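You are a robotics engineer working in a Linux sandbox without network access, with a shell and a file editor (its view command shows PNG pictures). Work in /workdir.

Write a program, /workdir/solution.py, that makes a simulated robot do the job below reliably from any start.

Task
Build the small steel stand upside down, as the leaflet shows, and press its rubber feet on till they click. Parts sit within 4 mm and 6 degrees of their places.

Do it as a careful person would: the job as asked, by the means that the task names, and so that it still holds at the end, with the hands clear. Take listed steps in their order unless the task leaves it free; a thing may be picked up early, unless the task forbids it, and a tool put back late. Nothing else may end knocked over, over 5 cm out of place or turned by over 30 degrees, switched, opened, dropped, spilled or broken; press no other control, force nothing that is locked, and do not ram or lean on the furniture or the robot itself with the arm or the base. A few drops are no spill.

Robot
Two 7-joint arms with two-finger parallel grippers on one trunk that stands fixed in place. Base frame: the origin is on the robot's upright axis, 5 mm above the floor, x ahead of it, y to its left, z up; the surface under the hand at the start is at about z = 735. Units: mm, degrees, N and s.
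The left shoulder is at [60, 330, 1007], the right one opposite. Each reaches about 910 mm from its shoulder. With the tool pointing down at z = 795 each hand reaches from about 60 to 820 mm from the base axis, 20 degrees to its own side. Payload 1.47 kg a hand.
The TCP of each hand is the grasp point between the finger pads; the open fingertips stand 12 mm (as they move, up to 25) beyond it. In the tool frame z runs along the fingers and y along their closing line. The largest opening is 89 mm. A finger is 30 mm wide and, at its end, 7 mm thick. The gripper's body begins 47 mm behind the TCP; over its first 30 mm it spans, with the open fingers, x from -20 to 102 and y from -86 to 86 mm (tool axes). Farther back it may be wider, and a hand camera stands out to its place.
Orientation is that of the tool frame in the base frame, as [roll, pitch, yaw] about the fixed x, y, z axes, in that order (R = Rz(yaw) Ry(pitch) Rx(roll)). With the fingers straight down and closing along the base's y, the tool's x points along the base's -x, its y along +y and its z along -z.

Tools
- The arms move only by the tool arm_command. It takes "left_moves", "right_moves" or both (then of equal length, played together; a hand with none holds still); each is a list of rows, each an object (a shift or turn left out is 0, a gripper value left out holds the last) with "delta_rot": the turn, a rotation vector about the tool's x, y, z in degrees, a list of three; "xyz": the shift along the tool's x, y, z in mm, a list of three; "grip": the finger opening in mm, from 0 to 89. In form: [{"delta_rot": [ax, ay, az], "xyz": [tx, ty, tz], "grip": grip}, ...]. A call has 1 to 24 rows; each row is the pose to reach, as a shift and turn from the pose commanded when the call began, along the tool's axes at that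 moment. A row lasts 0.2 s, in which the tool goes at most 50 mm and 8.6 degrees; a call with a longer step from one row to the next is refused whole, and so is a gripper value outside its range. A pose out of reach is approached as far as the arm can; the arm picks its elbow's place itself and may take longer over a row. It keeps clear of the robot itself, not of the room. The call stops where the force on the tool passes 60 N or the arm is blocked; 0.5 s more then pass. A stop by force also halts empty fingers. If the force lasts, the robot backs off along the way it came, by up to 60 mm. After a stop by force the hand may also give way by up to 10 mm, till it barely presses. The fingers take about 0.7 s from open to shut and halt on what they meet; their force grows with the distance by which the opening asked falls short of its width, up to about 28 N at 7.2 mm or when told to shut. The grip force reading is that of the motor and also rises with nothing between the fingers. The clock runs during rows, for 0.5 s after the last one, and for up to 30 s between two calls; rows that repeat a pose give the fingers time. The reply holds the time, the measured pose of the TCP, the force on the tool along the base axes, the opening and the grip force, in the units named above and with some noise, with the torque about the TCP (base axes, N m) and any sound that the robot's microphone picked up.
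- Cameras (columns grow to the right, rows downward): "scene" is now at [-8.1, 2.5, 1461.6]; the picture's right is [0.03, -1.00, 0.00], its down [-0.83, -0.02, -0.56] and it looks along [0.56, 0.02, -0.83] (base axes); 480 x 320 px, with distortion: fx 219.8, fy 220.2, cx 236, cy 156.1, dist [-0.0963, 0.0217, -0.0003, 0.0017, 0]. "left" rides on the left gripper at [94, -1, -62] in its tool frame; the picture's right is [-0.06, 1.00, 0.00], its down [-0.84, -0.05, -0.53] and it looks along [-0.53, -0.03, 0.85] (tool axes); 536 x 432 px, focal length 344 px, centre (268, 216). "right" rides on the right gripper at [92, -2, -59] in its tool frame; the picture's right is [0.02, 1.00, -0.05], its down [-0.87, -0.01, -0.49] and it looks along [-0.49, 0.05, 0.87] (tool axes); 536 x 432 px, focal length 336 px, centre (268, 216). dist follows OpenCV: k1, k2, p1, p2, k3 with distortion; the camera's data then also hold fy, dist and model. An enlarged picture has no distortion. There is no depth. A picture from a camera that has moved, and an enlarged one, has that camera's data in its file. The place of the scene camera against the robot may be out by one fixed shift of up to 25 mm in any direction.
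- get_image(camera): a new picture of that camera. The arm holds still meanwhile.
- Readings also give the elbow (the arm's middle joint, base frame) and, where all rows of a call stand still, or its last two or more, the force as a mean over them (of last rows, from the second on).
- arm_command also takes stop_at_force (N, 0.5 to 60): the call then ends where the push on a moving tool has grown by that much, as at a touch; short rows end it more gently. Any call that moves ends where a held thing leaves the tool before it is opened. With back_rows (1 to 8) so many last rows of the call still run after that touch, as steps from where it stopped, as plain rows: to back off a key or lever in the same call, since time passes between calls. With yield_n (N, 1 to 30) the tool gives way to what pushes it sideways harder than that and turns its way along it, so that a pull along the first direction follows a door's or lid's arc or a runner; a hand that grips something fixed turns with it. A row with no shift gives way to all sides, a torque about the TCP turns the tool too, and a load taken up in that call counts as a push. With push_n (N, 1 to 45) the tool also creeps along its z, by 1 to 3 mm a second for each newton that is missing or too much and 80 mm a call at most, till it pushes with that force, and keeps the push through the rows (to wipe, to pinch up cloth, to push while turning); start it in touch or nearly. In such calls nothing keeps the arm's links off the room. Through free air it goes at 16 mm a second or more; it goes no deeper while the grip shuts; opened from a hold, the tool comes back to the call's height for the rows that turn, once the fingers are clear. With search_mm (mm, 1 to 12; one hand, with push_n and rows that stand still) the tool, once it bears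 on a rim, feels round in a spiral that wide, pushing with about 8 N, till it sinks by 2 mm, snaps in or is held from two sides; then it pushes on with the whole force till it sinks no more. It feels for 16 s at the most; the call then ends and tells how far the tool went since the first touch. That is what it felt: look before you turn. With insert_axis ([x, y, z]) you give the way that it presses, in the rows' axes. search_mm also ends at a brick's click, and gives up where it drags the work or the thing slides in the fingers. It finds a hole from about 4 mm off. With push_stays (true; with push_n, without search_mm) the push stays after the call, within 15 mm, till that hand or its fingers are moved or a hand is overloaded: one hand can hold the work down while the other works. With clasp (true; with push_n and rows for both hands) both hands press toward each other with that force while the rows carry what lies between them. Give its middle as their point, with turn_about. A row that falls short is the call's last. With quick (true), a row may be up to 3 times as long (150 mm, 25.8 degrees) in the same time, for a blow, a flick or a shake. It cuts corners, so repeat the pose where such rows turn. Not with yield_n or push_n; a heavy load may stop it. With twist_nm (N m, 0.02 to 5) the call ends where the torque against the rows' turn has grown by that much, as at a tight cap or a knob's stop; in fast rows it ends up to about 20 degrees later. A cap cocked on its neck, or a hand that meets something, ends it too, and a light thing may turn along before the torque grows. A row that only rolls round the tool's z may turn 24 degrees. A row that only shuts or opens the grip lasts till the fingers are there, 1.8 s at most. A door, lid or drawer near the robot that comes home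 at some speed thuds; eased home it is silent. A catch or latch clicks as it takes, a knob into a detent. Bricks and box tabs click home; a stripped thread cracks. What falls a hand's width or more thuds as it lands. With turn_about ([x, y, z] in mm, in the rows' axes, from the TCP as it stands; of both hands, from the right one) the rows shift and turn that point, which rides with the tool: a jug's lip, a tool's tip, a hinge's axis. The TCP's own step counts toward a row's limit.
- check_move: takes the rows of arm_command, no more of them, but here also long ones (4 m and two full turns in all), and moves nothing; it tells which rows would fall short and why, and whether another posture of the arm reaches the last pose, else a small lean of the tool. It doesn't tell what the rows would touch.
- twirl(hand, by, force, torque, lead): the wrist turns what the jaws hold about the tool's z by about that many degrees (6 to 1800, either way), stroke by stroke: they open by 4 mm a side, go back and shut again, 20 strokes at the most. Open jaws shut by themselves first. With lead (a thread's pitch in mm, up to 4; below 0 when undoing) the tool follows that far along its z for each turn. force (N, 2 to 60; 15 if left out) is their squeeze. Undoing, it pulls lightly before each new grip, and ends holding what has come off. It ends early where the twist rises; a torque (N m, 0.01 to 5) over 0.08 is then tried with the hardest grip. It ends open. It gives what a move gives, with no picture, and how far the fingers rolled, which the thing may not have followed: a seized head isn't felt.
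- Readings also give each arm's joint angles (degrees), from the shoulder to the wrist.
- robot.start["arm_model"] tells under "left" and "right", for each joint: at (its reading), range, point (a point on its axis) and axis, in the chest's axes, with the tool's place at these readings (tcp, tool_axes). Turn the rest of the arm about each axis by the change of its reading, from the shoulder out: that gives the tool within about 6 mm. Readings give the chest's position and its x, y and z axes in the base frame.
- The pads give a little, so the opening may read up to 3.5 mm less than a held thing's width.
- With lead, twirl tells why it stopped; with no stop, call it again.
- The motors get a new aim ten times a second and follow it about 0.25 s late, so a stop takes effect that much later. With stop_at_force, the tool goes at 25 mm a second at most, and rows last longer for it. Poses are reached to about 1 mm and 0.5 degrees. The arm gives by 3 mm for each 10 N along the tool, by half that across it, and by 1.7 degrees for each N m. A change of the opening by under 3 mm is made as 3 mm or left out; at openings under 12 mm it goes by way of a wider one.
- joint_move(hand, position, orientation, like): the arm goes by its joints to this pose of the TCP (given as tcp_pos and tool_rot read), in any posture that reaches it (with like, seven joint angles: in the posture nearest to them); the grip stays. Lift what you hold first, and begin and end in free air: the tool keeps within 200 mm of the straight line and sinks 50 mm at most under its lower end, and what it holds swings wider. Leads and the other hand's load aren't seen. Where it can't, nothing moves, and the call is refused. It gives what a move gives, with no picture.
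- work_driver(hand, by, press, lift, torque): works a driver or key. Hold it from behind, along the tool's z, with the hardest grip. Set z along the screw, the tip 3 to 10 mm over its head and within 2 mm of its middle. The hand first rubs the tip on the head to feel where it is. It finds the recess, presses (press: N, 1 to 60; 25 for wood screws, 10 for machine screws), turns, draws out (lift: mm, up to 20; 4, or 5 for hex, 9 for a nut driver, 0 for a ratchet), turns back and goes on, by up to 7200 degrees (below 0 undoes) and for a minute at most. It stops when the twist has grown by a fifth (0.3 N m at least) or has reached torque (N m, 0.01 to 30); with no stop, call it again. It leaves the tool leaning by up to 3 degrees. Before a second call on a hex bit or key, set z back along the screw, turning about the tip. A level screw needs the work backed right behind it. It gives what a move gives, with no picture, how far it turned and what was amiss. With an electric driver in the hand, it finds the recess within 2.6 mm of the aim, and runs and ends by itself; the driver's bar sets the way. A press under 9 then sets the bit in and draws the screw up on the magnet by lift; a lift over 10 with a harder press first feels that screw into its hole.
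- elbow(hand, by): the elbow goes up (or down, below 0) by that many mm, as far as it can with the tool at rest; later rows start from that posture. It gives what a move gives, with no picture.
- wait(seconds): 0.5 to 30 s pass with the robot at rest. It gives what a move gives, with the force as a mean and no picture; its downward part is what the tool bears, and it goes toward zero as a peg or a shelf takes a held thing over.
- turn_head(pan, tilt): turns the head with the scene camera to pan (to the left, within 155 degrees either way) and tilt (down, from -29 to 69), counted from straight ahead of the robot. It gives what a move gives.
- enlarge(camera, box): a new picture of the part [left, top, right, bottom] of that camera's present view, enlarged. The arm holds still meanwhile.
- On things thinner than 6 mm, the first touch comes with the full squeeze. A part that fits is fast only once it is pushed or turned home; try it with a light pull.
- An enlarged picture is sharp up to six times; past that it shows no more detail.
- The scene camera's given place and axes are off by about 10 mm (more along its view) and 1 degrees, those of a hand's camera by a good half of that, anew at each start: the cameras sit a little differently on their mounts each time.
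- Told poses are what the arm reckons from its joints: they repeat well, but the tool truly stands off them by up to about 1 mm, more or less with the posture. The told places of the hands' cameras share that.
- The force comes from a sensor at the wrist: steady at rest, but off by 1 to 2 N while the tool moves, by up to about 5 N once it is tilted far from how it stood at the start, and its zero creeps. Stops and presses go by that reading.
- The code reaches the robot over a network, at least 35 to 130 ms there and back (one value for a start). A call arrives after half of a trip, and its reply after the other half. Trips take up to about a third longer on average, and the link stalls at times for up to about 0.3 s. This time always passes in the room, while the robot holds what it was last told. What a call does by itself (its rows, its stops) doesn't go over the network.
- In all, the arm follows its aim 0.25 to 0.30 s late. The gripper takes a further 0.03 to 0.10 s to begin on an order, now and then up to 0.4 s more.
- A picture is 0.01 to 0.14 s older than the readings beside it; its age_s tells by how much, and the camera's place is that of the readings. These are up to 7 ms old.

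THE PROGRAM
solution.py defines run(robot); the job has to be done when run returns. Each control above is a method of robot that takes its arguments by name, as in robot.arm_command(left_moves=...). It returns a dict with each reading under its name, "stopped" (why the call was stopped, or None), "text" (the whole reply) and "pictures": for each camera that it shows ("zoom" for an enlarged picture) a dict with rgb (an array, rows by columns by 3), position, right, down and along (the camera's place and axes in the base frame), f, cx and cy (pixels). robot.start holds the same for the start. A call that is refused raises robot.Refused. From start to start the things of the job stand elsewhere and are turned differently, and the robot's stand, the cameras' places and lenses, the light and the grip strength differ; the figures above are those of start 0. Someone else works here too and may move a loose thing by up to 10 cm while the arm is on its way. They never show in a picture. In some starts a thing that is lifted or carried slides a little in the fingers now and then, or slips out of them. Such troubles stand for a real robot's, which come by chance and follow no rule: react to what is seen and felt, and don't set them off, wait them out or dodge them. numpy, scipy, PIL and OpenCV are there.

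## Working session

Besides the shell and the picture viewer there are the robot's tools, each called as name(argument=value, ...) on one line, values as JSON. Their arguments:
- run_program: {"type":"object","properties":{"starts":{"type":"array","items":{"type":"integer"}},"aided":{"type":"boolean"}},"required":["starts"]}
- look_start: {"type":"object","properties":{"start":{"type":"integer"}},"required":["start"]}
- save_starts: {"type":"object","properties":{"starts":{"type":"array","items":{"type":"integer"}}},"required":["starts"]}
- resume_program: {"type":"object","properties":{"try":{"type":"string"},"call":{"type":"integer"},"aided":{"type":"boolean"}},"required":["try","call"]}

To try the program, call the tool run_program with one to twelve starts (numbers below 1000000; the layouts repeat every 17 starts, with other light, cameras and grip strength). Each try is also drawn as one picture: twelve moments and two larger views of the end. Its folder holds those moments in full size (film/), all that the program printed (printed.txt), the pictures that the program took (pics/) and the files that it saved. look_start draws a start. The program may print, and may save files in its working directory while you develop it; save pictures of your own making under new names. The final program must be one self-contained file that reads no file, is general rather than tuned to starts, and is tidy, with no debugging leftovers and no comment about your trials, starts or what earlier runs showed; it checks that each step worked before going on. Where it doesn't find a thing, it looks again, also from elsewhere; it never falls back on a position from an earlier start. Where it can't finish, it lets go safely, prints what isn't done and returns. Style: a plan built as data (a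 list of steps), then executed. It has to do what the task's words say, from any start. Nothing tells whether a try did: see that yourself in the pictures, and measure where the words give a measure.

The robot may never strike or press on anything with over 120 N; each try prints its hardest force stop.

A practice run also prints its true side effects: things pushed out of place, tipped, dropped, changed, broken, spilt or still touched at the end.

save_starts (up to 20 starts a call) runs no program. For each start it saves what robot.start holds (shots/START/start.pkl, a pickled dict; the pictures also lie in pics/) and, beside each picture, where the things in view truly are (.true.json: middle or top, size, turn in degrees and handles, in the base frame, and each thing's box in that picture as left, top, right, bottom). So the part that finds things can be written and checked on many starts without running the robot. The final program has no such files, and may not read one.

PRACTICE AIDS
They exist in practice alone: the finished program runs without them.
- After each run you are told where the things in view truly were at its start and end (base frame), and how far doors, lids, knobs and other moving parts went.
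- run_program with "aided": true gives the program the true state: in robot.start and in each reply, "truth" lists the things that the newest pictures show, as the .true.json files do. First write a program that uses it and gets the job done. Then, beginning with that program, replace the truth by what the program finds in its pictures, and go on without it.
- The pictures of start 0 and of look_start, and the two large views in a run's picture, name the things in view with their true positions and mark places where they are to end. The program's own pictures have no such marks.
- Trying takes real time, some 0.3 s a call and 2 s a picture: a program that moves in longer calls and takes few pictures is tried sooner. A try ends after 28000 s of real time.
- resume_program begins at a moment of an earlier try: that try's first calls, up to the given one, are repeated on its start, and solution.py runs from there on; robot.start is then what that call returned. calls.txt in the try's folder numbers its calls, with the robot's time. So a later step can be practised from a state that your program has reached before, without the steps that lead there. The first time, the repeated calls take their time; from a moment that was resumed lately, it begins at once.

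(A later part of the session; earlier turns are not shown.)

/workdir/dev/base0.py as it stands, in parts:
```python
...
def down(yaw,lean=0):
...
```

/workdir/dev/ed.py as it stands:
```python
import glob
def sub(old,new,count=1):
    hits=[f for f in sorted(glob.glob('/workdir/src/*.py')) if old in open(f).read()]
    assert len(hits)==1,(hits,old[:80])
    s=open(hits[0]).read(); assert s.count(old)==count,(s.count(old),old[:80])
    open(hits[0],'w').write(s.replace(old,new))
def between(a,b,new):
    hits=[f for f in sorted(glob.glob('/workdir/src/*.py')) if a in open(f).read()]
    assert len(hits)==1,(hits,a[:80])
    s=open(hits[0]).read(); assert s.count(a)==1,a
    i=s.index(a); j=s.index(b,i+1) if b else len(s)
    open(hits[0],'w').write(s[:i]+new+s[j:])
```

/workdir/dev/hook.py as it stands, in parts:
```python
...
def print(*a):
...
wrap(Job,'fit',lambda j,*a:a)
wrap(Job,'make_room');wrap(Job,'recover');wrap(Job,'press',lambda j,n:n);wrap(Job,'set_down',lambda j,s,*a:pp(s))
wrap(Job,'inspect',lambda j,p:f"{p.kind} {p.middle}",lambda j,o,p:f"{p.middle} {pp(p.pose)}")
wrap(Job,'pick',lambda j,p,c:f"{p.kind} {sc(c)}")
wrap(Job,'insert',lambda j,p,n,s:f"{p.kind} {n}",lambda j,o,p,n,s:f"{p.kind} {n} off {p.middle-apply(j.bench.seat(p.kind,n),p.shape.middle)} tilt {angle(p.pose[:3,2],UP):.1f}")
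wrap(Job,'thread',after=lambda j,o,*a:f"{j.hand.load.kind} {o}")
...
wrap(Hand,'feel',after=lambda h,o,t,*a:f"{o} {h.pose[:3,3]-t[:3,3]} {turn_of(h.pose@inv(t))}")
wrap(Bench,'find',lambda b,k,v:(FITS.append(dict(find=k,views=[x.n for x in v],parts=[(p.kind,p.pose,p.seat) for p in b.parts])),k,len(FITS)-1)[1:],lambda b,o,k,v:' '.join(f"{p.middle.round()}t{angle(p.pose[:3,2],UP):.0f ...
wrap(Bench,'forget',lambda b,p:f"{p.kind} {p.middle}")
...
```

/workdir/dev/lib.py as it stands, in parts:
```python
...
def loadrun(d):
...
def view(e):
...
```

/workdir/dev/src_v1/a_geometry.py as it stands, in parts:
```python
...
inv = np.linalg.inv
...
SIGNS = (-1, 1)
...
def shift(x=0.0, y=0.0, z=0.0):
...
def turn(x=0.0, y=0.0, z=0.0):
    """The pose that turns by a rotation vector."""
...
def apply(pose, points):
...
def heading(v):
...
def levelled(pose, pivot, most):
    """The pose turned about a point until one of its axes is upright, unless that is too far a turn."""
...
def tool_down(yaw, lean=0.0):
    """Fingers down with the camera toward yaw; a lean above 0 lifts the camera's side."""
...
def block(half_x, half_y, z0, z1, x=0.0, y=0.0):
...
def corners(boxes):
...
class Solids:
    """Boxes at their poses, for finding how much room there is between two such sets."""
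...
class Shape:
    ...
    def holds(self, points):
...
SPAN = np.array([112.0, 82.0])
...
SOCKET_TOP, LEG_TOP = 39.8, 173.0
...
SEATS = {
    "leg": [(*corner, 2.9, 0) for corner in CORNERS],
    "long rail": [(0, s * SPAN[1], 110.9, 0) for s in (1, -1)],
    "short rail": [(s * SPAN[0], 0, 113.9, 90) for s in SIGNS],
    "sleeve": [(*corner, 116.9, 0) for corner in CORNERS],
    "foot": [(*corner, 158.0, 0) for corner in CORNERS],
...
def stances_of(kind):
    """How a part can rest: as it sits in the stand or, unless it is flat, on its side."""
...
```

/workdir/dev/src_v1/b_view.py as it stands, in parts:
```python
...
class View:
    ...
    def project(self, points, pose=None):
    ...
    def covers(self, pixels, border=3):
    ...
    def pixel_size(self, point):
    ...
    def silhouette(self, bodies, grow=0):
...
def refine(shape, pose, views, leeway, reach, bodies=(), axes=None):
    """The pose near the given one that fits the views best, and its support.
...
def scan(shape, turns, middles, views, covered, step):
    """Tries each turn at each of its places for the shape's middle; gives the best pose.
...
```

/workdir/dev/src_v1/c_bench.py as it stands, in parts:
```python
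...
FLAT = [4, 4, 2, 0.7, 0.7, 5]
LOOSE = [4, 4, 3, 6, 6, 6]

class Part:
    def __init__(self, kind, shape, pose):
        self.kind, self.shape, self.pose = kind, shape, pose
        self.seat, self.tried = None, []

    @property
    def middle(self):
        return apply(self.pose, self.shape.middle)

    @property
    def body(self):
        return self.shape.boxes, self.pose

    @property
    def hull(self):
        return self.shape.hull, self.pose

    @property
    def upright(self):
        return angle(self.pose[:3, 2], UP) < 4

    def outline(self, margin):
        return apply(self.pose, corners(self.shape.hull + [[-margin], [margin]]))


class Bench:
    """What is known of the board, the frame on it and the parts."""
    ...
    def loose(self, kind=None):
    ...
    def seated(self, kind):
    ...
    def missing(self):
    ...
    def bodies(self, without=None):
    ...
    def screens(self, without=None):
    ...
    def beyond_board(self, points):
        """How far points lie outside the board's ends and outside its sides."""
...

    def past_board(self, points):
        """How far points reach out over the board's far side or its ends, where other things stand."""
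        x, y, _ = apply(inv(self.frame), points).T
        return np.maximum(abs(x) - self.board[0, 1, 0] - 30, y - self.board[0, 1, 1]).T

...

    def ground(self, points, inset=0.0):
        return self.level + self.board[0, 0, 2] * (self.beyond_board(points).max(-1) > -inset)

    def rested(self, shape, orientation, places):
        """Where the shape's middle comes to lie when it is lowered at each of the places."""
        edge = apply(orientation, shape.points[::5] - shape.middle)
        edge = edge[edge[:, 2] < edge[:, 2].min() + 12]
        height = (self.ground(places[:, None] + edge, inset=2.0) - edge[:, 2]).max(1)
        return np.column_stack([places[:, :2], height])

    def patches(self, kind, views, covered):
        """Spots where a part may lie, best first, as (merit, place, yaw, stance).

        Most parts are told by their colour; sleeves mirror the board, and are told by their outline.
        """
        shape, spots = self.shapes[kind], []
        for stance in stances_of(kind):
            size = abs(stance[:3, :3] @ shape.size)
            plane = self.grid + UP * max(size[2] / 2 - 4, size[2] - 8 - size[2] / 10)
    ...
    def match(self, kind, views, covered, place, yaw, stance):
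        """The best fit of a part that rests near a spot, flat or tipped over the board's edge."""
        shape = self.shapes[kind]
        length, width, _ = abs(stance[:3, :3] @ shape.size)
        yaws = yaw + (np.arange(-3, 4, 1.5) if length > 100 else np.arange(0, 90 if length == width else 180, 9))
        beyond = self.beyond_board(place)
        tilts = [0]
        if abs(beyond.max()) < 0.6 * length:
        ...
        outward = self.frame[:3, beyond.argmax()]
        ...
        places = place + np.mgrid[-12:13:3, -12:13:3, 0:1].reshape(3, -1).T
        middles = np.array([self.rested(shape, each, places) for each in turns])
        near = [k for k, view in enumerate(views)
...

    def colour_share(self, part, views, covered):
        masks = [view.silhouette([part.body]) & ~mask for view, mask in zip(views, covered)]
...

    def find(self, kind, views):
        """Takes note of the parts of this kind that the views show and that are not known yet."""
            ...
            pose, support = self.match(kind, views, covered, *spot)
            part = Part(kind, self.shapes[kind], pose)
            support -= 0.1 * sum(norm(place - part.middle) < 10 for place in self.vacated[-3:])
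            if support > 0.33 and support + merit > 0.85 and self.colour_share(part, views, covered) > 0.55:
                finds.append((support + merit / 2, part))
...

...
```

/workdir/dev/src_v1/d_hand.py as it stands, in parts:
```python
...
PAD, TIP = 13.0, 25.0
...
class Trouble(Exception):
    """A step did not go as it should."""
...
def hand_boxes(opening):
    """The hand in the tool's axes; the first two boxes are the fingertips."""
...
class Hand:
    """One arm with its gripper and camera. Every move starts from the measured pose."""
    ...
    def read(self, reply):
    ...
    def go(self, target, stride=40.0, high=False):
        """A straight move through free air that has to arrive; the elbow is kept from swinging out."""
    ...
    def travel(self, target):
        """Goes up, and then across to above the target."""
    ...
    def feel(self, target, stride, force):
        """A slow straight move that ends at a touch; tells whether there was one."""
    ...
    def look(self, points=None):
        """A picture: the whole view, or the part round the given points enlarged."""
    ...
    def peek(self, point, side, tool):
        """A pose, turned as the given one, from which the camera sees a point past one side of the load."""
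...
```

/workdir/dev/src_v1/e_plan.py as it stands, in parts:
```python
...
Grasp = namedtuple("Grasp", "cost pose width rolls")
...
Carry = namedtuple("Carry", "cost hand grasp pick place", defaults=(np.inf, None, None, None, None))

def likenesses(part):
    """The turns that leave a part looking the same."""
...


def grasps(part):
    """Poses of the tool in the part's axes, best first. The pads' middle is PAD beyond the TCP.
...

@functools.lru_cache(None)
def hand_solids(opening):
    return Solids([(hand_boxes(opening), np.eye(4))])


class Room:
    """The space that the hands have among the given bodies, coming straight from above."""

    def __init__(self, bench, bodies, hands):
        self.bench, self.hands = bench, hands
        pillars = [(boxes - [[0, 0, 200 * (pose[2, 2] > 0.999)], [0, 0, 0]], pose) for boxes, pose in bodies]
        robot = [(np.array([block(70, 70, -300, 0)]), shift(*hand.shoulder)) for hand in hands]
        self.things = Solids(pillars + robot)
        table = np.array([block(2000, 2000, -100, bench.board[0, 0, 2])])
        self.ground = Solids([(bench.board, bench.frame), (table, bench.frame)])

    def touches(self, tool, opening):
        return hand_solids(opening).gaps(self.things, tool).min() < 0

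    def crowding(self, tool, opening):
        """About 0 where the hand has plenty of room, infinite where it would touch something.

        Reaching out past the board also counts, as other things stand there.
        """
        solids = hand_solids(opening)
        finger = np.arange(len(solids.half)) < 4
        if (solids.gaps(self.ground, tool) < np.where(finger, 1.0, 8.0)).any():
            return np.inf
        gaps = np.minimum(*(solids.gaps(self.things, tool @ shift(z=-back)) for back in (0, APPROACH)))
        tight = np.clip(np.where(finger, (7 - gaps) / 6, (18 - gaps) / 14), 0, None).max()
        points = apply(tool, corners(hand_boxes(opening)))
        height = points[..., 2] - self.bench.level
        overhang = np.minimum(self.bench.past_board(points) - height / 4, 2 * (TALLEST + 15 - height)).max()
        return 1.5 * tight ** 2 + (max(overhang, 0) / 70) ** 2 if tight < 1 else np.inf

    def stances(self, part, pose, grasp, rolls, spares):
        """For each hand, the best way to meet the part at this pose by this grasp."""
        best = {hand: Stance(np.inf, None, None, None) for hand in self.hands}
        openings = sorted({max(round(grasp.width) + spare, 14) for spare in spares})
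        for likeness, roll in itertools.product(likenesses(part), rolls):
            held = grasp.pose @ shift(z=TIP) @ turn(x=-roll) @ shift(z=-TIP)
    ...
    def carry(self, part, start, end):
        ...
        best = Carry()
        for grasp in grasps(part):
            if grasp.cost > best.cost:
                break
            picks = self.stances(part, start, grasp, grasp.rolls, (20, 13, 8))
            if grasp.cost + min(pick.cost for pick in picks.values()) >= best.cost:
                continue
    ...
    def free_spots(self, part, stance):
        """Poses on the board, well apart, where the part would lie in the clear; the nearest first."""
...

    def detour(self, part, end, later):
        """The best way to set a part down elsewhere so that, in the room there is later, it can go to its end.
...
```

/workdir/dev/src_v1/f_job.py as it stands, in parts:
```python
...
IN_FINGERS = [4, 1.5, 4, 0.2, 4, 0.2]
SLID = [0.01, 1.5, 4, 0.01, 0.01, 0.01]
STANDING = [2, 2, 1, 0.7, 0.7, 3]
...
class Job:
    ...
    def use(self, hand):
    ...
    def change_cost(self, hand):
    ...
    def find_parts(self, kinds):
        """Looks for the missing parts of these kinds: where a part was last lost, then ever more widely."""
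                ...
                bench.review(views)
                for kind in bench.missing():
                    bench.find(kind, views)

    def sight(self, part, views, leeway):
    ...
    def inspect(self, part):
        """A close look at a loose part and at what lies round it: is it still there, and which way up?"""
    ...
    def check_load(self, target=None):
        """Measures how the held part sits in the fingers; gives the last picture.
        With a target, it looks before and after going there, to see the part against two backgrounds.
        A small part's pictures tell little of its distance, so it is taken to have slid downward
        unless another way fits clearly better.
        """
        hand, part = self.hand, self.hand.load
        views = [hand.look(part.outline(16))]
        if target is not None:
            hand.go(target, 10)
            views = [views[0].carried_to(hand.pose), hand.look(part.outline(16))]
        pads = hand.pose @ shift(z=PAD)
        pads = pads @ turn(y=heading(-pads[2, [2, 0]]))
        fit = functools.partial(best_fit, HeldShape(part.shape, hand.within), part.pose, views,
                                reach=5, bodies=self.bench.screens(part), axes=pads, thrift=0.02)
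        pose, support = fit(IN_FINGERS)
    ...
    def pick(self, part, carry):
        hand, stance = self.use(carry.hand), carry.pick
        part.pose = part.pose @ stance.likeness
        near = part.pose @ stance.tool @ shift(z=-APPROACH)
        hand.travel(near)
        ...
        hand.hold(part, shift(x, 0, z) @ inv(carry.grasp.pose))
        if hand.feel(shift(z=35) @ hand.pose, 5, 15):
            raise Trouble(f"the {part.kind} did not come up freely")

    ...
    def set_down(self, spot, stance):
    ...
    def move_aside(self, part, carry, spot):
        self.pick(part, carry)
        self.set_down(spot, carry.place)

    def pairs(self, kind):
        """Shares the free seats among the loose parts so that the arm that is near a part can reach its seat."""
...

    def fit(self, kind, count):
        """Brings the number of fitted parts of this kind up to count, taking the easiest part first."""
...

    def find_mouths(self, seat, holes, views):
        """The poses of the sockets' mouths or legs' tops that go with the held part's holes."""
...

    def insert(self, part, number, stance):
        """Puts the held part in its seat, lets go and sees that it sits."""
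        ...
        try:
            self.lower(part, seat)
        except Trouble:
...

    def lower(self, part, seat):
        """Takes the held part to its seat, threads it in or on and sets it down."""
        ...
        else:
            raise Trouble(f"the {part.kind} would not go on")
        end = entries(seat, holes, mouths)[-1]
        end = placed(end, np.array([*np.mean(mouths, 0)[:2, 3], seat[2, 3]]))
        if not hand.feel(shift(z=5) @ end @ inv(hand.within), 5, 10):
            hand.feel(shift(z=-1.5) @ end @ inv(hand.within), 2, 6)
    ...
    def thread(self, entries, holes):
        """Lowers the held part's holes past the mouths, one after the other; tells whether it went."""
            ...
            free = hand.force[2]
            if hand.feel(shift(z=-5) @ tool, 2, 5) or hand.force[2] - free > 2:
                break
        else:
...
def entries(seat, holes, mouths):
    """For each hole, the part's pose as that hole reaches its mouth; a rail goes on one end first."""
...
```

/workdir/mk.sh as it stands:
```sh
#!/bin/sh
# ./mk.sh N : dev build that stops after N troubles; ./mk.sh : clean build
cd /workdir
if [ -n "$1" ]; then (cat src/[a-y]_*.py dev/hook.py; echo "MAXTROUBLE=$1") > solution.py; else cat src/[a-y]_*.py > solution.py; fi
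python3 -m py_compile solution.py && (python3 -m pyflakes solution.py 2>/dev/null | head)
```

```bash
cd /workdir && cat > /tmp/p.py <<'EOF'
exec(open('/workdir/dev/ed.py').read())
# ---- grasps
between("def grasps(part):","class Room:",'''@functools.lru_cache(None)
def hand_solids(opening):
    return Solids([(hand_boxes(opening), np.eye(4))])


@functools.lru_cache(None)
def grasps(kind, shape):
    """Poses of the tool in a part's axes, best first. The pads' middle is PAD beyond the TCP.

    A rail is best held where the camera sees one of its holes, a leg so that it sees the lower end.
    A rail can also be pinched by one flange; the tool may then come in rolled, as the flange turns
    to lie flat between the pads.
    """
    top, width, options = shape.size[2], 2 * shape.boxes[0, 1, 1], []
    own = Solids([(shape.boxes, np.eye(4))])

    def add(cost, spot, width, rolls=(0,)):
        pose = shift(*spot) @ tool_down(0, lean) @ shift(z=-PAD)
        gaps = hand_solids(round(width) + 2).gaps(own, pose)
        if gaps.min() > 0 and gaps[8:].min() > 6:
            options.append(Grasp(cost + min(abs(lean), 90) / 120, pose, width, rolls))

    for lean in range(-30, 41, 10) if "rail" in kind else range(-165, 181, 15):
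        hang = (TIP - PAD) * abs(np.cos(np.radians(lean))) + 15 * abs(np.sin(np.radians(lean)))
        if "rail" in kind:
            for aside, cost in (0, 0), (-20, 0.5), (20, 0.8), (-40, 1.0), (-55, 1.4):
                x, cost = max(10, shape.size[0] / 2 - 100) + aside, cost + (lean / 25) ** 2
                add(cost, (x, 0, hang + 2), width)
                add(cost + 0.7, (x, 0, hang + 5), width)
                for s in SIGNS:
                    add(cost + 2, (x, s * (width / 2 - 1.2), hang + 4), 2.4, (0, 15 * s, 30 * s))
        elif kind == "leg":
            for (z, cost), x in itertools.product(((top - 22, 0), (0.45 * top, 1.5), (22, 1.5)), (0, -6, 6, -12, 12)):
                add(cost + abs(x) / 25 + 2.0 * (30 < abs(lean) <= 90), (x, 0, z), width)
        elif kind == "foot" or abs(lean) <= 90:
            deep = top - 10 if kind == "sleeve" else hang + 3.5 if abs(lean) <= 90 else top - hang - 3.5
            for x, z in itertools.product((0, -9, 9, -15, 15), (0, -7, 3)):
                add((abs(x) + abs(z)) / 25 + 0.6 * (abs(x) > 9), (x, 0, deep + z * np.sign(91 - abs(lean))), width)
    return sorted(options, key=lambda grasp: grasp.cost)


''')
sub('''        if gaps.min() > 0 and gaps[8:].min() > 6:
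''','''        pad = apply(pose, np.mgrid[-14:15:2, 0:1, TIP - 29:TIP:2].reshape(3, -1).T)
        touching = shape.holds(pad + (0, width / 2 - 0.5, 0)).sum()
        if gaps.min() > 0 and gaps[8:].min() > 6 and touching >= 25:
''')
sub("for grasp in grasps(part):","for grasp in grasps(part.kind, part.shape):")
sub('''            picks = self.stances(part, start, grasp, grasp.rolls, (20, 13, 8))
''','''            if min((end @ likeness @ grasp.pose)[2, 2] for likeness in likenesses(part)) > 0.05:
                continue
            picks = self.stances(part, start, grasp, grasp.rolls, (20, 13, 8))
''')
between("def likenesses(part):","@functools.lru_cache(None)\ndef hand_solids","")
sub('''        self.seat, self.tried = None, []
''','''        self.seat, self.tried = None, []
        turns = [turn(z=yaw) for yaw in range(0, 360, 180 if "rail" in kind else 90)]
        self.likenesses = turns + [shape.flip @ each for each in turns if kind == "sleeve"]
''')
sub('''class Part:
''','''class Part:
    """One part of the kit; its likenesses are the turns that leave it looking the same."""

''')
import re
for f in glob.glob('/workdir/src/*.py'):
    s=open(f).read(); open(f,'w').write(s.replace('likenesses(part)','part.likenesses'))
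sub('''    def detour(self''','''    def way_out(self, part):
        """The best carry that takes a part to any free spot, and that spot."""
        options = [(self.carry(part, part.pose, spot), spot)
                   for stance in stances_of(part.kind)[:1 if part.upright else 2]
                   for spot in self.free_spots(part, stance)]
        return min(options, key=lambda option: option[0].cost - option[1][2, 2], default=(Carry(), None))

    def detour(self''')
# ---- find leaning parts
between("    def rested(self","    def patches",'''    def relief(self):
        """Like ground, but with the fixtures and the loose parts on it."""
        heights = self.ground(self.grid)

        def cells(points):
            index = (points - self.grid[0, 0]) @ self.frame[:3, :2] / self.CELL
            return np.clip(index.round().astype(np.int32), 0, np.array(heights.shape, np.int32) - 1)

        for boxes, pose in self.fixtures + [part.body for part in self.loose()]:
            for points in apply(pose, corners(boxes)):
                under = cv2.fillConvexPoly(np.zeros(heights.shape, np.uint8), cv2.convexHull(cells(points)[:, [1, 0]]), 1)
                heights = np.maximum(heights, under * points[:, 2].max())
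        return lambda points: heights[tuple(cells(points).T)].T

    @staticmethod
    def rested(shape, orientation, places, ground):
        """Where the shape's middle comes to lie when it is lowered at each of the places."""
        edge = apply(orientation, shape.points[::3] - shape.middle)
        height = (ground(places[:, None] + edge) - edge[:, 2]).max(1)
        return np.column_stack([places[:, :2], height])

''')
sub('''    def ground(self, points, inset=0.0):
        return self.level + self.board[0, 0, 2] * (self.beyond_board(points).max(-1) > -inset)''','''    def ground(self, points):
        """The height of the board or the table under the points."""
        return self.level + self.board[0, 0, 2] * (self.beyond_board(points).max(-1) > -2)''')
between("        middles = np.array([self.rested(shape, each, places) for each in turns])","    def colour_share",'''        return self.settle(shape, views, covered, turns, places, self.ground, LOOSE if len(tilts) > 1 else FLAT)

    def match_propped(self, kind, views, covered, place, yaw, stance):
        """The best fit of a part that lies anyhow near a spot, propped on other things."""
        shape, ground = self.shapes[kind], self.relief()
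        if abs(stance[:3, :3] @ shape.size)[0] > 100:
            yaws, pitches, along = yaw + np.arange(-4, 5, 2), range(-24, 25, 4), 30
        else:
            yaws, pitches, along = yaw + np.arange(0, 180, 10), range(-40, 41, 20), 15
        places = place + apply(turn(z=yaw), np.mgrid[-along:along + 1:3, -15:16:3, 0:1].reshape(3, -1).T)
        fits = []
        for roll in np.arange(0, 360, 22.5) if "rail" in kind else range(-30, 46, 15):
            turns = np.array([turn(z=each) @ turn(y=pitch) @ turn(x=roll) @ stance for each in yaws for pitch in pitches])
            fits.append(self.settle(shape, views, covered, turns, places, ground, LOOSE))
        return max(fits, key=lambda fit: fit[1])

    def settle(self, shape, views, covered, turns, places, ground, leeway):
        """Tries the shape at rest in each turn at each place; gives the best pose, refined, and its support."""
        middles, place = np.array([self.rested(shape, each, places, ground) for each in turns]), places.mean(0)
        near = [k for k, view in enumerate(views)
                if view.covers(view.project(place), -shape.radius / view.pixel_size(place))]
        views, covered = [views[k] for k in near], [covered[k] for k in near]
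        return refine(shape, scan(shape, turns, middles, views, covered, 3.0), views, leeway, 3.5, self.screens())

''')
between("    def find(self, kind, views):","            part = Part(kind",'''    def find(self, kind, views, propped):
        """Takes note of the parts of this kind that the views show and that are not known yet."""
        covered = [view.silhouette([*self.bodies(), view.fingers], 2) for view in views]
        finds = []
        for merit, *spot in self.patches(kind, views, covered)[:6 if propped else 30]:
            pose, support = self.match(kind, views, covered, *spot)
            if propped:
                other, other_support = self.match_propped(kind, views, covered, *spot)
                if other_support - 0.08 > support:
                    pose, support = other, other_support - 0.08
''')
sub("if support > 0.33 and support + merit > 0.85 and self.colour_share(part, views, covered) > 0.55:","""clear = support > (0.33 if propped else 0.45) and support + merit > 0.85
            if clear and self.colour_share(part, views, covered) > 0.55:""")
sub('''                for kind in bench.missing():
                    bench.find(kind, views)
''','''                for propped in False, True:
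                    for kind in bench.missing():
                        bench.find(kind, views, propped)
''')
sub("SLID = [0.01, 1.5, 4,","SLID = [1.5, 1.5, 4,")
sub('''        A small part's pictures tell little of its distance, so it is taken to have slid downward
        unless another way fits clearly better.
''','''        A small part is taken not to have turned in the fingers unless that fits clearly better.
''')
sub('''        pads = hand.pose @ shift(z=PAD)
        pads = pads @ turn(y=heading(-pads[2, [2, 0]]))
''','')
sub("axes=pads, thrift","axes=hand.pose @ shift(z=PAD), thrift")
# ---- job
sub('''        if hand.feel(shift(z=35) @ hand.pose, 5, 15):
''','''        lift, part.seat = 35 if part.seat is None else 75, None
        if hand.feel(shift(z=lift) @ hand.pose, 5, 15):
''')
between("    def fit(self, kind, count):","    def find_mouths",'''    def free(self, part):
        """Moves aside a part that is hemmed in, after what hems it in: its neighbours, or the stand's upper parts."""
        bench, own = self.bench, Solids([part.hull])
        while True:
            close = [other for other in bench.loose() if other is not part and own.gaps(Solids([other.hull]))[0] < 13]
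            fitted = [kind for kind in SEATS if bench.seated(kind) and kind != "leg"]
            if fitted and bench.beyond_stand(part.middle) < 45:
                close += bench.seated(fitted[-1]).values()
            for each in [part, *close]:
                carry, spot = self.room(each).way_out(each)
                if carry.hand:
                    self.move_aside(each, carry, spot)
                    break
            else:
                raise Trouble(f"there is no way to grasp the {part.kind}")
            if each is part:
                return

    def fit(self, kind, count):
        """Brings the number of fitted parts of this kind up to count; parts that were taken off go back first."""
        wanted = {each: len(SEATS[each]) for each in itertools.takewhile(kind.__ne__, SEATS)} | {kind: count}
        detours = 0
        while lacking := [each for each in wanted if len(self.bench.seated(each)) < wanted[each]]:
            detours = 0 if self.advance(lacking[0], 3 + 2 * detours) else detours + 1
            if detours > 4:
                raise Trouble(f"the {lacking[0]} could not be laid ready")

    def advance(self, kind, bearable):
        """Fits the easiest loose part of a kind or, if that is too awkward, lays it ready; tells whether it is fitted."""
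        bench = self.bench
        self.find_parts([kind])
        options = [(self.room(part).carry(part, part.pose, bench.seat(kind, number)), part, number)
                   for part, number in self.pairs(kind)]
        if not options:
            raise Trouble(f"no loose {kind} is to be found")
        _, part, number = min(options, key=lambda option: option[0].cost + self.change_cost(option[0].hand)
                              if bench.beyond_stand(option[1].middle) > 30 else 0)
        self.inspect(part)
        seat, room = bench.seat(kind, number), self.room(part)
        carry = room.carry(part, part.pose, seat)
        if carry.cost > bearable:
            cost, first, spot = room.detour(part, seat, room)
            if cost < carry.cost + 1:
                self.move_aside(part, first, spot)
                return False
        if not carry.hand:
            self.free(part)
            return False
        seat = seat @ carry.place.likeness
        views = self.leg_views(self.use(carry.hand), part, seat, seat @ carry.grasp.pose)
        self.pick(part, carry)
        self.insert(part, number, carry.place, views)
        return True

    def leg_views(self, hand, part, seat, tool):
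        """Pictures from two sides of each leg that the part goes on, with the hand turned as it will be then."""
        views = []
        for hole, side in itertools.product(apply(seat, part.holes), () if part.kind == "leg" else SIGNS):
            top = np.array([*hole[:2], self.bench.level + LEG_TOP * self.bench.scale])
            with contextlib.suppress(FellShort):
                hand.travel(hand.peek(top, side, tool))
            views.append(hand.look(top + corners(np.array([block(20, 20, -20, 5)]))))
        return views

''')
sub('''        hand, stance = self.use(carry.hand), carry.pick
''','''        hand, stance = self.use(carry.hand), carry.pick
        part.tried.append(carry)
''')
sub('''        self.set_down(spot, carry.place)
''','''        self.set_down(spot, carry.place)
        part.tried.pop()
''')
sub('''    def past_board(self''','''    def beyond_stand(self, point):
        """How far a point lies outside the rectangle of the legs."""
        return (abs(apply(inv(self.frame), point)[:2]) - SPAN * self.scale).max()

    def past_board(self''')
sub('''    @property
    def upright(self):''','''    @property
    def holes(self):
        """The points of its underside that go over a leg or, of a leg, into a socket."""
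        reach = (self.shape.size[0] - self.shape.size[1]) / 2
        return np.array([(x, 0, 0) for x in ((reach, -reach) if reach else (0,))])

    @property
    def upright(self):''')
sub("def insert(self, part, number, stance):","def insert(self, part, number, stance, views):")
sub("self.lower(part, seat)","self.lower(part, seat, views)")
between("    def lower(self","        else:\n            raise Trouble(f\"the {part.kind} would not go on",'''    def lower(self, part, seat, views):
        """Takes the held part to its seat, threads it in or on and sets it down."""
        hand, holes = self.hand, part.holes
        hand.sounds.clear()
        for tries, offset in enumerate([(0, 0), (0, 0), (1.2, 0), (-1.2, 0), (0, 1.2), (0, -1.2)]):
            if tries:
                views = self.leg_views(hand, part, seat, seat @ inv(hand.within))
            hand.travel(seat @ inv(hand.within))
            views = views or [hand.look()]
            entering = entries(seat, holes, self.find_mouths(seat, holes, views))[0] @ inv(hand.within)
            hand.go(shift(z=30) @ entering, 15)
            mouths = self.find_mouths(seat, holes, [*views, self.check_load(shift(z=14) @ entering)])
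            if self.room(part).touches(seat @ inv(hand.within), round(hand.opening)):
                raise Trouble(f"the {part.kind} has slid too far in the fingers")
            if self.thread([entry @ shift(*offset) for entry in entries(seat, holes, mouths)], holes):
                break
''')
sub('''            if hand.feel(shift(z=-5) @ tool, 2, 5) or hand.force[2] - free > 2:
''','''            if hand.feel(shift(z=-5) @ tool, 2, rubbing + 3) or hand.force[2] - free > rubbing:
''')
sub('''        hand, part = self.hand, self.hand.load
        for entry in entries:''','''        hand, part = self.hand, self.hand.load
        rubbing = {"foot": 8, "sleeve": 4}.get(part.kind, 2)
        for entry in entries:''')
sub("if not hand.feel(shift(z=5) @ end @ inv(hand.within), 5, 10):","if not hand.feel(shift(z=5) @ end @ inv(hand.within), 5, 12):")
EOF
python3 /tmp/p.py; sed -i "s/lambda j,p,n,s:f/lambda j,p,n,s,v:f/; s/lambda j,o,p,n,s:f/lambda j,o,p,n,s,v:f/; s/lambda b,k,v:(FITS/lambda b,k,v,pr:(FITS/; s/lambda b,o,k,v:' '/lambda b,o,k,v,pr:f'{k} {pr} '+' '/; s/wrap(Job,'make_room');/wrap(Job,'make_room');wrap(Job,'free');/" dev/hook.py; ./mk.sh 12
cat > dev/t9.py <<'EOF'
from lib import *
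class Rb: pass
D=loadrun('../runs/017_start17');B=Bench(D['F'],D['s'])
f=[f for f in D['fits'] if 'find' in f][-1]
for k,p,s in f['parts']: q=Part(k,B.shapes[k],p);q.seat=s;B.parts.append(q)
V=[view(D['log'][n]) for n in f['views']];t=time.time();B.find('foot',V,True);p=B.parts[-1];print(p.middle,p.pose[:3,2],time.time()-t)
print({k:len(grasps(k,B.shapes[k])) for k in SEATS})
r=Rb();r.start=pickle.load(open('../shots/17/start.pkl','rb'));H=[Hand(r,'left'),Hand(r,'right')]
def sc(c): return f"{c.cost:.1f} {c.hand.side[0]} l{heading([-c.grasp.pose[2,2],c.grasp.pose[0,2]]):.0f} {(c.grasp.pose@shift(z=PAD))[:3,3].round()}" if c and c.hand else 'NONE'
p.pose=levelled(p.pose,p.middle,9)
if p.pose[2,2]>0:p.pose=p.pose@p.shape.flip
R=Room(B,B.bodies(p),H);S=B.seat('foot',2);t=time.time();print(sc(R.carry(p,p.pose,S)),time.time()-t);d=R.detour(p,S,R);print(d[0],sc(d[1]),sc(R.carry(p,d[2],S)),time.time()-t)
B.parts=[]
for x,y,yaw in (230,-50,0),(230,-50,90),(230,-50,200),(230,-50,270),(-330,-80,150),(0,0,20):
    p=Part('leg',B.shapes['leg'],B.frame@shift(x,y,12)@turn(z=yaw)@turn(y=90)@shift(*-B.shapes['leg'].middle));R=Room(B,B.bodies(p),H);S=B.seat('leg',1 if x>0 else 0);t=time.time();c=R.carry(p,p.pose,S);d=R.detour(p,S,R);print(sc(c),'|',round(d[0],1),sc(d[1]),round(time.time()-t))
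EOF
cd dev; python3 t9.py
```

```text
[345.63 136.76 755.31] [-0. -0.  1.] 4.552029848098755
{'leg': 228, 'long rail': 115, 'short rail': 109, 'sleeve': 195, 'foot': 318}
NONE 0.06551098823547363Traceback (most recent call last):
  File "/workdir/dev/t9.py", line 12, in <module>
    R=Room(B,B.bodies(p),H);S=B.seat('foot',2);t=time.time();print(sc(R.carry(p,p.pose,S)),time.time()-t);d=R.detour(p,S,R);print(d[0],sc(d[1]),sc(R.carry(p,d[2],S)),time.time()-t)
                                                                                                                                                   ~~~~~~~^^^^^^^^^^
  File "/workdir/src/e_plan.py", line 108, in carry
    picks = self.stances(part, start, grasp, grasp.rolls, (20, 13, 8))
  File "/workdir/src/e_plan.py", line 90, in stances
    tool = pose @ likeness @ held
           ~~~~~^~~~~~~~~~
ValueError: matmul: Input operand 0 does not have enough dimensions (has 0, gufunc core with signature (n?,k),(k,m?)->(n?,m?) requires 1)
```

```bash
cd /workdir; ls; ls dev; wc -l src/*; cat mk.sh; cat src/a_geometry.py
```

```text
__pycache__
dev
mk.sh
mont.py
pics
runs
shots
solution.py
src
start0
base0.py
cal0.npy
cal0.txt
cal0b.npy
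ctx.sh
e1.py
e2.py
e2a.py
e3.py
e4.py
e5.py
ed.py
fitshow.py
fk.py
geo.py
geo2.py
geo_core.txt
hook.py
lib.py
show.py
src_v1
sum.sh
t1.py
t2.py
t3.py
t4.py
t5.py
t6.py
t7.py
t8.py
t9.py
truth.py
  223 src/a_geometry.py
  287 src/b_view.py
  231 src/c_bench.py
  243 src/d_hand.py
  159 src/e_plan.py
  489 src/f_job.py
 1632 total
#!/bin/sh
# ./mk.sh N : dev build that stops after N troubles; ./mk.sh : clean build
cd /workdir
if [ -n "$1" ]; then (cat src/[a-y]_*.py dev/hook.py; echo "MAXTROUBLE=$1") > solution.py; else cat src/[a-y]_*.py > solution.py; fi
python3 -m py_compile solution.py && (python3 -m pyflakes solution.py 2>/dev/null | head)
"""Builds the small steel stand upside down and presses its rubber feet on.

Every part is a known set of boxes. Its pose is found by laying the edges of those boxes on
the edges in the hand cameras' pictures, and every grasp is checked against the same boxes.
Poses are 4 x 4 matrices in the base frame; units are mm, degrees and N.
"""
import contextlib
import copy
import functools
import itertools
from collections import namedtuple

import cv2
import numpy as np
from scipy.optimize import linear_sum_assignment
from scipy.spatial.transform import Rotation

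inv = np.linalg.inv
norm = np.linalg.norm
UP = np.array([0.0, 0.0, 1.0])
SIGNS = (-1, 1)


# ---------------------------------------------------------------------------- geometry

def unit(v):
    return v / np.maximum(norm(v, axis=-1, keepdims=True), 1e-9)


def shift(x=0.0, y=0.0, z=0.0):
    pose = np.eye(4)
    pose[:3, 3] = x, y, z
    return pose


def turn(x=0.0, y=0.0, z=0.0):
    """The pose that turns by a rotation vector."""
    return nudge(np.array([0.0, 0.0, 0.0, x, y, z]))


def nudge(six):
    """Poses from rows of three shifts and a rotation vector."""
    poses = np.tile(np.eye(4), six.shape[:-1] + (1, 1))
    poses[..., :3, :3] = Rotation.from_rotvec(six[..., 3:6], degrees=True).as_matrix()
    poses[..., :3, 3] = six[..., :3]
    return poses


def turn_of(pose):
    return Rotation.from_matrix(pose[:3, :3]).as_rotvec(degrees=True)


def placed(pose, point):
    """The same orientation at another point."""
    return shift(*(point - pose[:3, 3])) @ pose


def apply(pose, points):
    return np.asarray(points, float) @ pose[:3, :3].T + pose[:3, 3]


def heading(v):
    return np.degrees(np.arctan2(v[1], v[0]))


def angle(a, b):
    return np.degrees(np.arccos(np.clip(unit(a) @ unit(b), -1, 1)))


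def levelled(pose, pivot, most):
    """The pose turned about a point until one of its axes is upright, unless that is too far a turn."""
    axis = max([*pose[:3, :3].T, *-pose[:3, :3].T], key=lambda axis: axis[2])
    righting = unit(np.cross(axis, UP)) * angle(axis, UP) * (angle(axis, UP) < most)
    return shift(*pivot) @ turn(*righting) @ shift(*-pivot) @ pose


def tool_down(yaw, lean=0.0):
    """Fingers down with the camera toward yaw; a lean above 0 lifts the camera's side."""
    return turn(z=yaw) @ turn(y=-lean) @ turn(x=180)


def box(x0, x1, y0, y1, z0, z1):
    return [[min(x0, x1), min(y0, y1), z0], [max(x0, x1), max(y0, y1), z1]]


def block(half_x, half_y, z0, z1, x=0.0, y=0.0):
    return box(x - half_x, x + half_x, y - half_y, y + half_y, z0, z1)


def ring(outer, inner, z0, z1, x=0.0, y=0.0):
    """Four walls; outer and inner are half widths, as one number or as an x, y pair."""
    (ox, oy), (ix, iy) = np.broadcast_to(outer, 2), np.broadcast_to(inner, 2)
    return ([box(x + s * ix, x + s * ox, y - oy, y + oy, z0, z1) for s in SIGNS]
            + [box(x - ix, x + ix, y + s * iy, y + s * oy, z0, z1) for s in SIGNS])


def corners(boxes):
    ends = np.array(list(itertools.product((0, 1), repeat=3)))
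    return np.where(ends, boxes[:, None, 1], boxes[:, None, 0])


def screened(boxes, points, eye):
    """Which points the boxes hide from the eye."""
    ray = (eye - points + 1e-9)[:, None]
    a, b = ((boxes[:, end] - points[:, None]) / ray for end in (0, 1))
    enter = np.maximum(np.minimum(a, b).max(-1), 0)
    leave = np.minimum(np.maximum(a, b).min(-1), 1)
    return (leave > enter + 1e-4).any(1)


class Solids:
    """Boxes at their poses, for finding how much room there is between two such sets."""

    def __init__(self, bodies):
        self.middle = np.vstack([apply(pose, boxes.mean(1)) for boxes, pose in bodies])
        self.half = np.vstack([(boxes[:, 1] - boxes[:, 0]) / 2 for boxes, _ in bodies])
        self.axes = np.vstack([[pose[:3, :3].T] * len(boxes) for boxes, pose in bodies])

    def gaps(self, other, pose=np.eye(4), enough=25.0):
        """For each of these boxes, moved by pose: its least gap to the other set."""
        middle, axes = apply(pose, self.middle), self.axes @ pose[:3, :3].T
        apart = other.middle - middle[:, None]
        span = (abs(axes) * self.half[..., None]).sum(1)[:, None]
        span = span + (abs(other.axes) * other.half[..., None]).sum(1)
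        i, j = np.nonzero((abs(apart) - span).max(-1) < enough)
        a, b = axes[i], other.axes[j]
        across = np.cross(a[:, :, None], b[:, None]).reshape(-1, 9, 3)
        lines = np.concatenate([a, b, unit(across + 1e-6)], 1).transpose(0, 2, 1)
        gap = (abs(apart[i, j][:, None] @ lines) - self.half[i][:, None] @ abs(a @ lines)
               - other.half[j][:, None] @ abs(b @ lines))
        gaps = np.full(len(middle), enough)
        np.minimum.at(gaps, i, gap.max(-1)[:, 0])
        return gaps


class Shape:
    """A rigid body made of boxes, with points along its outer edges (those above a given height)."""

    SIGHT_LINES = unit(np.array([v for v in itertools.product((-3, -1.4, -0.4, 0.4, 1.4, 3), repeat=3)
                                 if max(map(abs, v)) == 3]))

    def __init__(self, boxes, spacing, above=-np.inf):
        self.boxes = np.array(boxes, float)
        self.hull = np.array([[self.boxes[:, 0].min(0), self.boxes[:, 1].max(0)]])
        self.middle = self.hull[0].mean(0)
        self.size = self.hull[0, 1] - self.hull[0, 0]
        self.radius = norm(self.size) / 2
        self.flip = shift(*self.middle) @ turn(x=180) @ shift(*-self.middle)
        points, ways = [], []
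        for (low, high), axis in itertools.product(self.boxes, range(3)):
            way, u, v = np.roll(np.eye(3), -axis, 0)
            count = max(1, round((high - low)[axis] / spacing))
            line = np.outer((np.arange(count) + 0.5) / count, way)
            for corner in (0, u, v, u + v):
                edge = low + (line + corner) * (high - low)
                filled = sum(self.holds(edge + 0.02 * (s * u + t * v)) for s in SIGNS for t in SIGNS)
                edge = edge[(filled == 1) & (edge[:, 2] > above)]
                points += list(edge)
                ways += [way] * len(edge)
        self.points, self.ways = np.array(points), np.array(ways)

    def sketch(self):
        """A few of the points that are often in view, their ways, and along which sight lines they show."""
        shown = np.array([~screened(self.boxes, self.points, self.middle + 1000 * line)
                          for line in self.SIGHT_LINES])
        often = np.flatnonzero(shown.mean(0) > 0.25)
        few = often[np.linspace(0, len(often) - 1, 72).astype(int)]
        return self.points[few], self.ways[few], shown[:, few]

    @staticmethod
    def support(hits, tries):
        """The share of points that found an edge, less the best direction, which any straight line may fit."""
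        weaker = np.argsort(hits / (tries + 5))[:2]
        return hits[weaker].sum() / (tries[weaker].sum() + 8)

    def holds(self, points):
        within = (points[:, None] > self.boxes[:, 0]) & (points[:, None] < self.boxes[:, 1])
        return within.all(-1).any(-1).astype(int)


# ---------------------------------------------------------------------------- the kit
# Sizes at scale 1; the kit's own scale is measured on the frame. A part's origin is the middle
# of its underside as it sits in the upside-down stand.

SPAN = np.array([112.0, 82.0])
CORNERS = [SPAN * (sx, sy) for sy in (1, -1) for sx in SIGNS]
SOCKET_TOP, LEG_TOP = 39.8, 173.0
BOARD = block(430, 190, -12, 0)
HOLDERS = [block(17, 17, 0, 25, s * 315, y) for s in SIGNS for y in (50, 130)]
CHOCKS = [block(17.5, 17.5, 0, 8, *(corner + 11 * np.sign(corner))) for corner in CORNERS]


def rail_boxes(reach):
    boxes = [block(reach - 16, 16, 0, 3)]
    for s in SIGNS:
        boxes += ring(16, 10.87, 0, 3, x=s * reach)
        boxes.append(box(30 - reach, reach - 30, s * 13.6, s * 16, 3, 13.8))
    return boxes


KIT = {
    "frame": (ring(SPAN + 15.55, SPAN + 13.0, 0, 24.8) + ring(SPAN + 13.0, SPAN - 13.5, 0, 2.9)
              + [wall for c in CORNERS for wall in ring(13.05, 11.75, 2.9, SOCKET_TOP, *c)]),
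    "leg": ring(10, 8.6, 0, 170) + ring(14, 10, 105, 108),
    "long rail": rail_boxes(SPAN[0]),
    "short rail": rail_boxes(SPAN[1]),
    "sleeve": ring(13.1, 11.5, 0, 1.4) + ring(13.1, 10.5, 1.4, 39.9) + ring(13.1, 11.5, 39.9, 41.3),
    "foot": ring(14, 11.4, 0, 14.2) + [block(13.95, 13.95, 14.7, 20.0)],
}
COLOUR = {"leg": "blue", "long rail": "blue", "short rail": "red", "foot": "black", "sleeve": "grey"}
SEATS = {
    "leg": [(*corner, 2.9, 0) for corner in CORNERS],
    "long rail": [(0, s * SPAN[1], 110.9, 0) for s in (1, -1)],
    "short rail": [(s * SPAN[0], 0, 113.9, 90) for s in SIGNS],
    "sleeve": [(*corner, 116.9, 0) for corner in CORNERS],
    "foot": [(*corner, 158.0, 0) for corner in CORNERS],
}


def stances_of(kind):
    """How a part can rest: as it sits in the stand or, unless it is flat, on its side."""
    return [np.eye(4)] if "rail" in kind else [np.eye(4), turn(y=90)]
```

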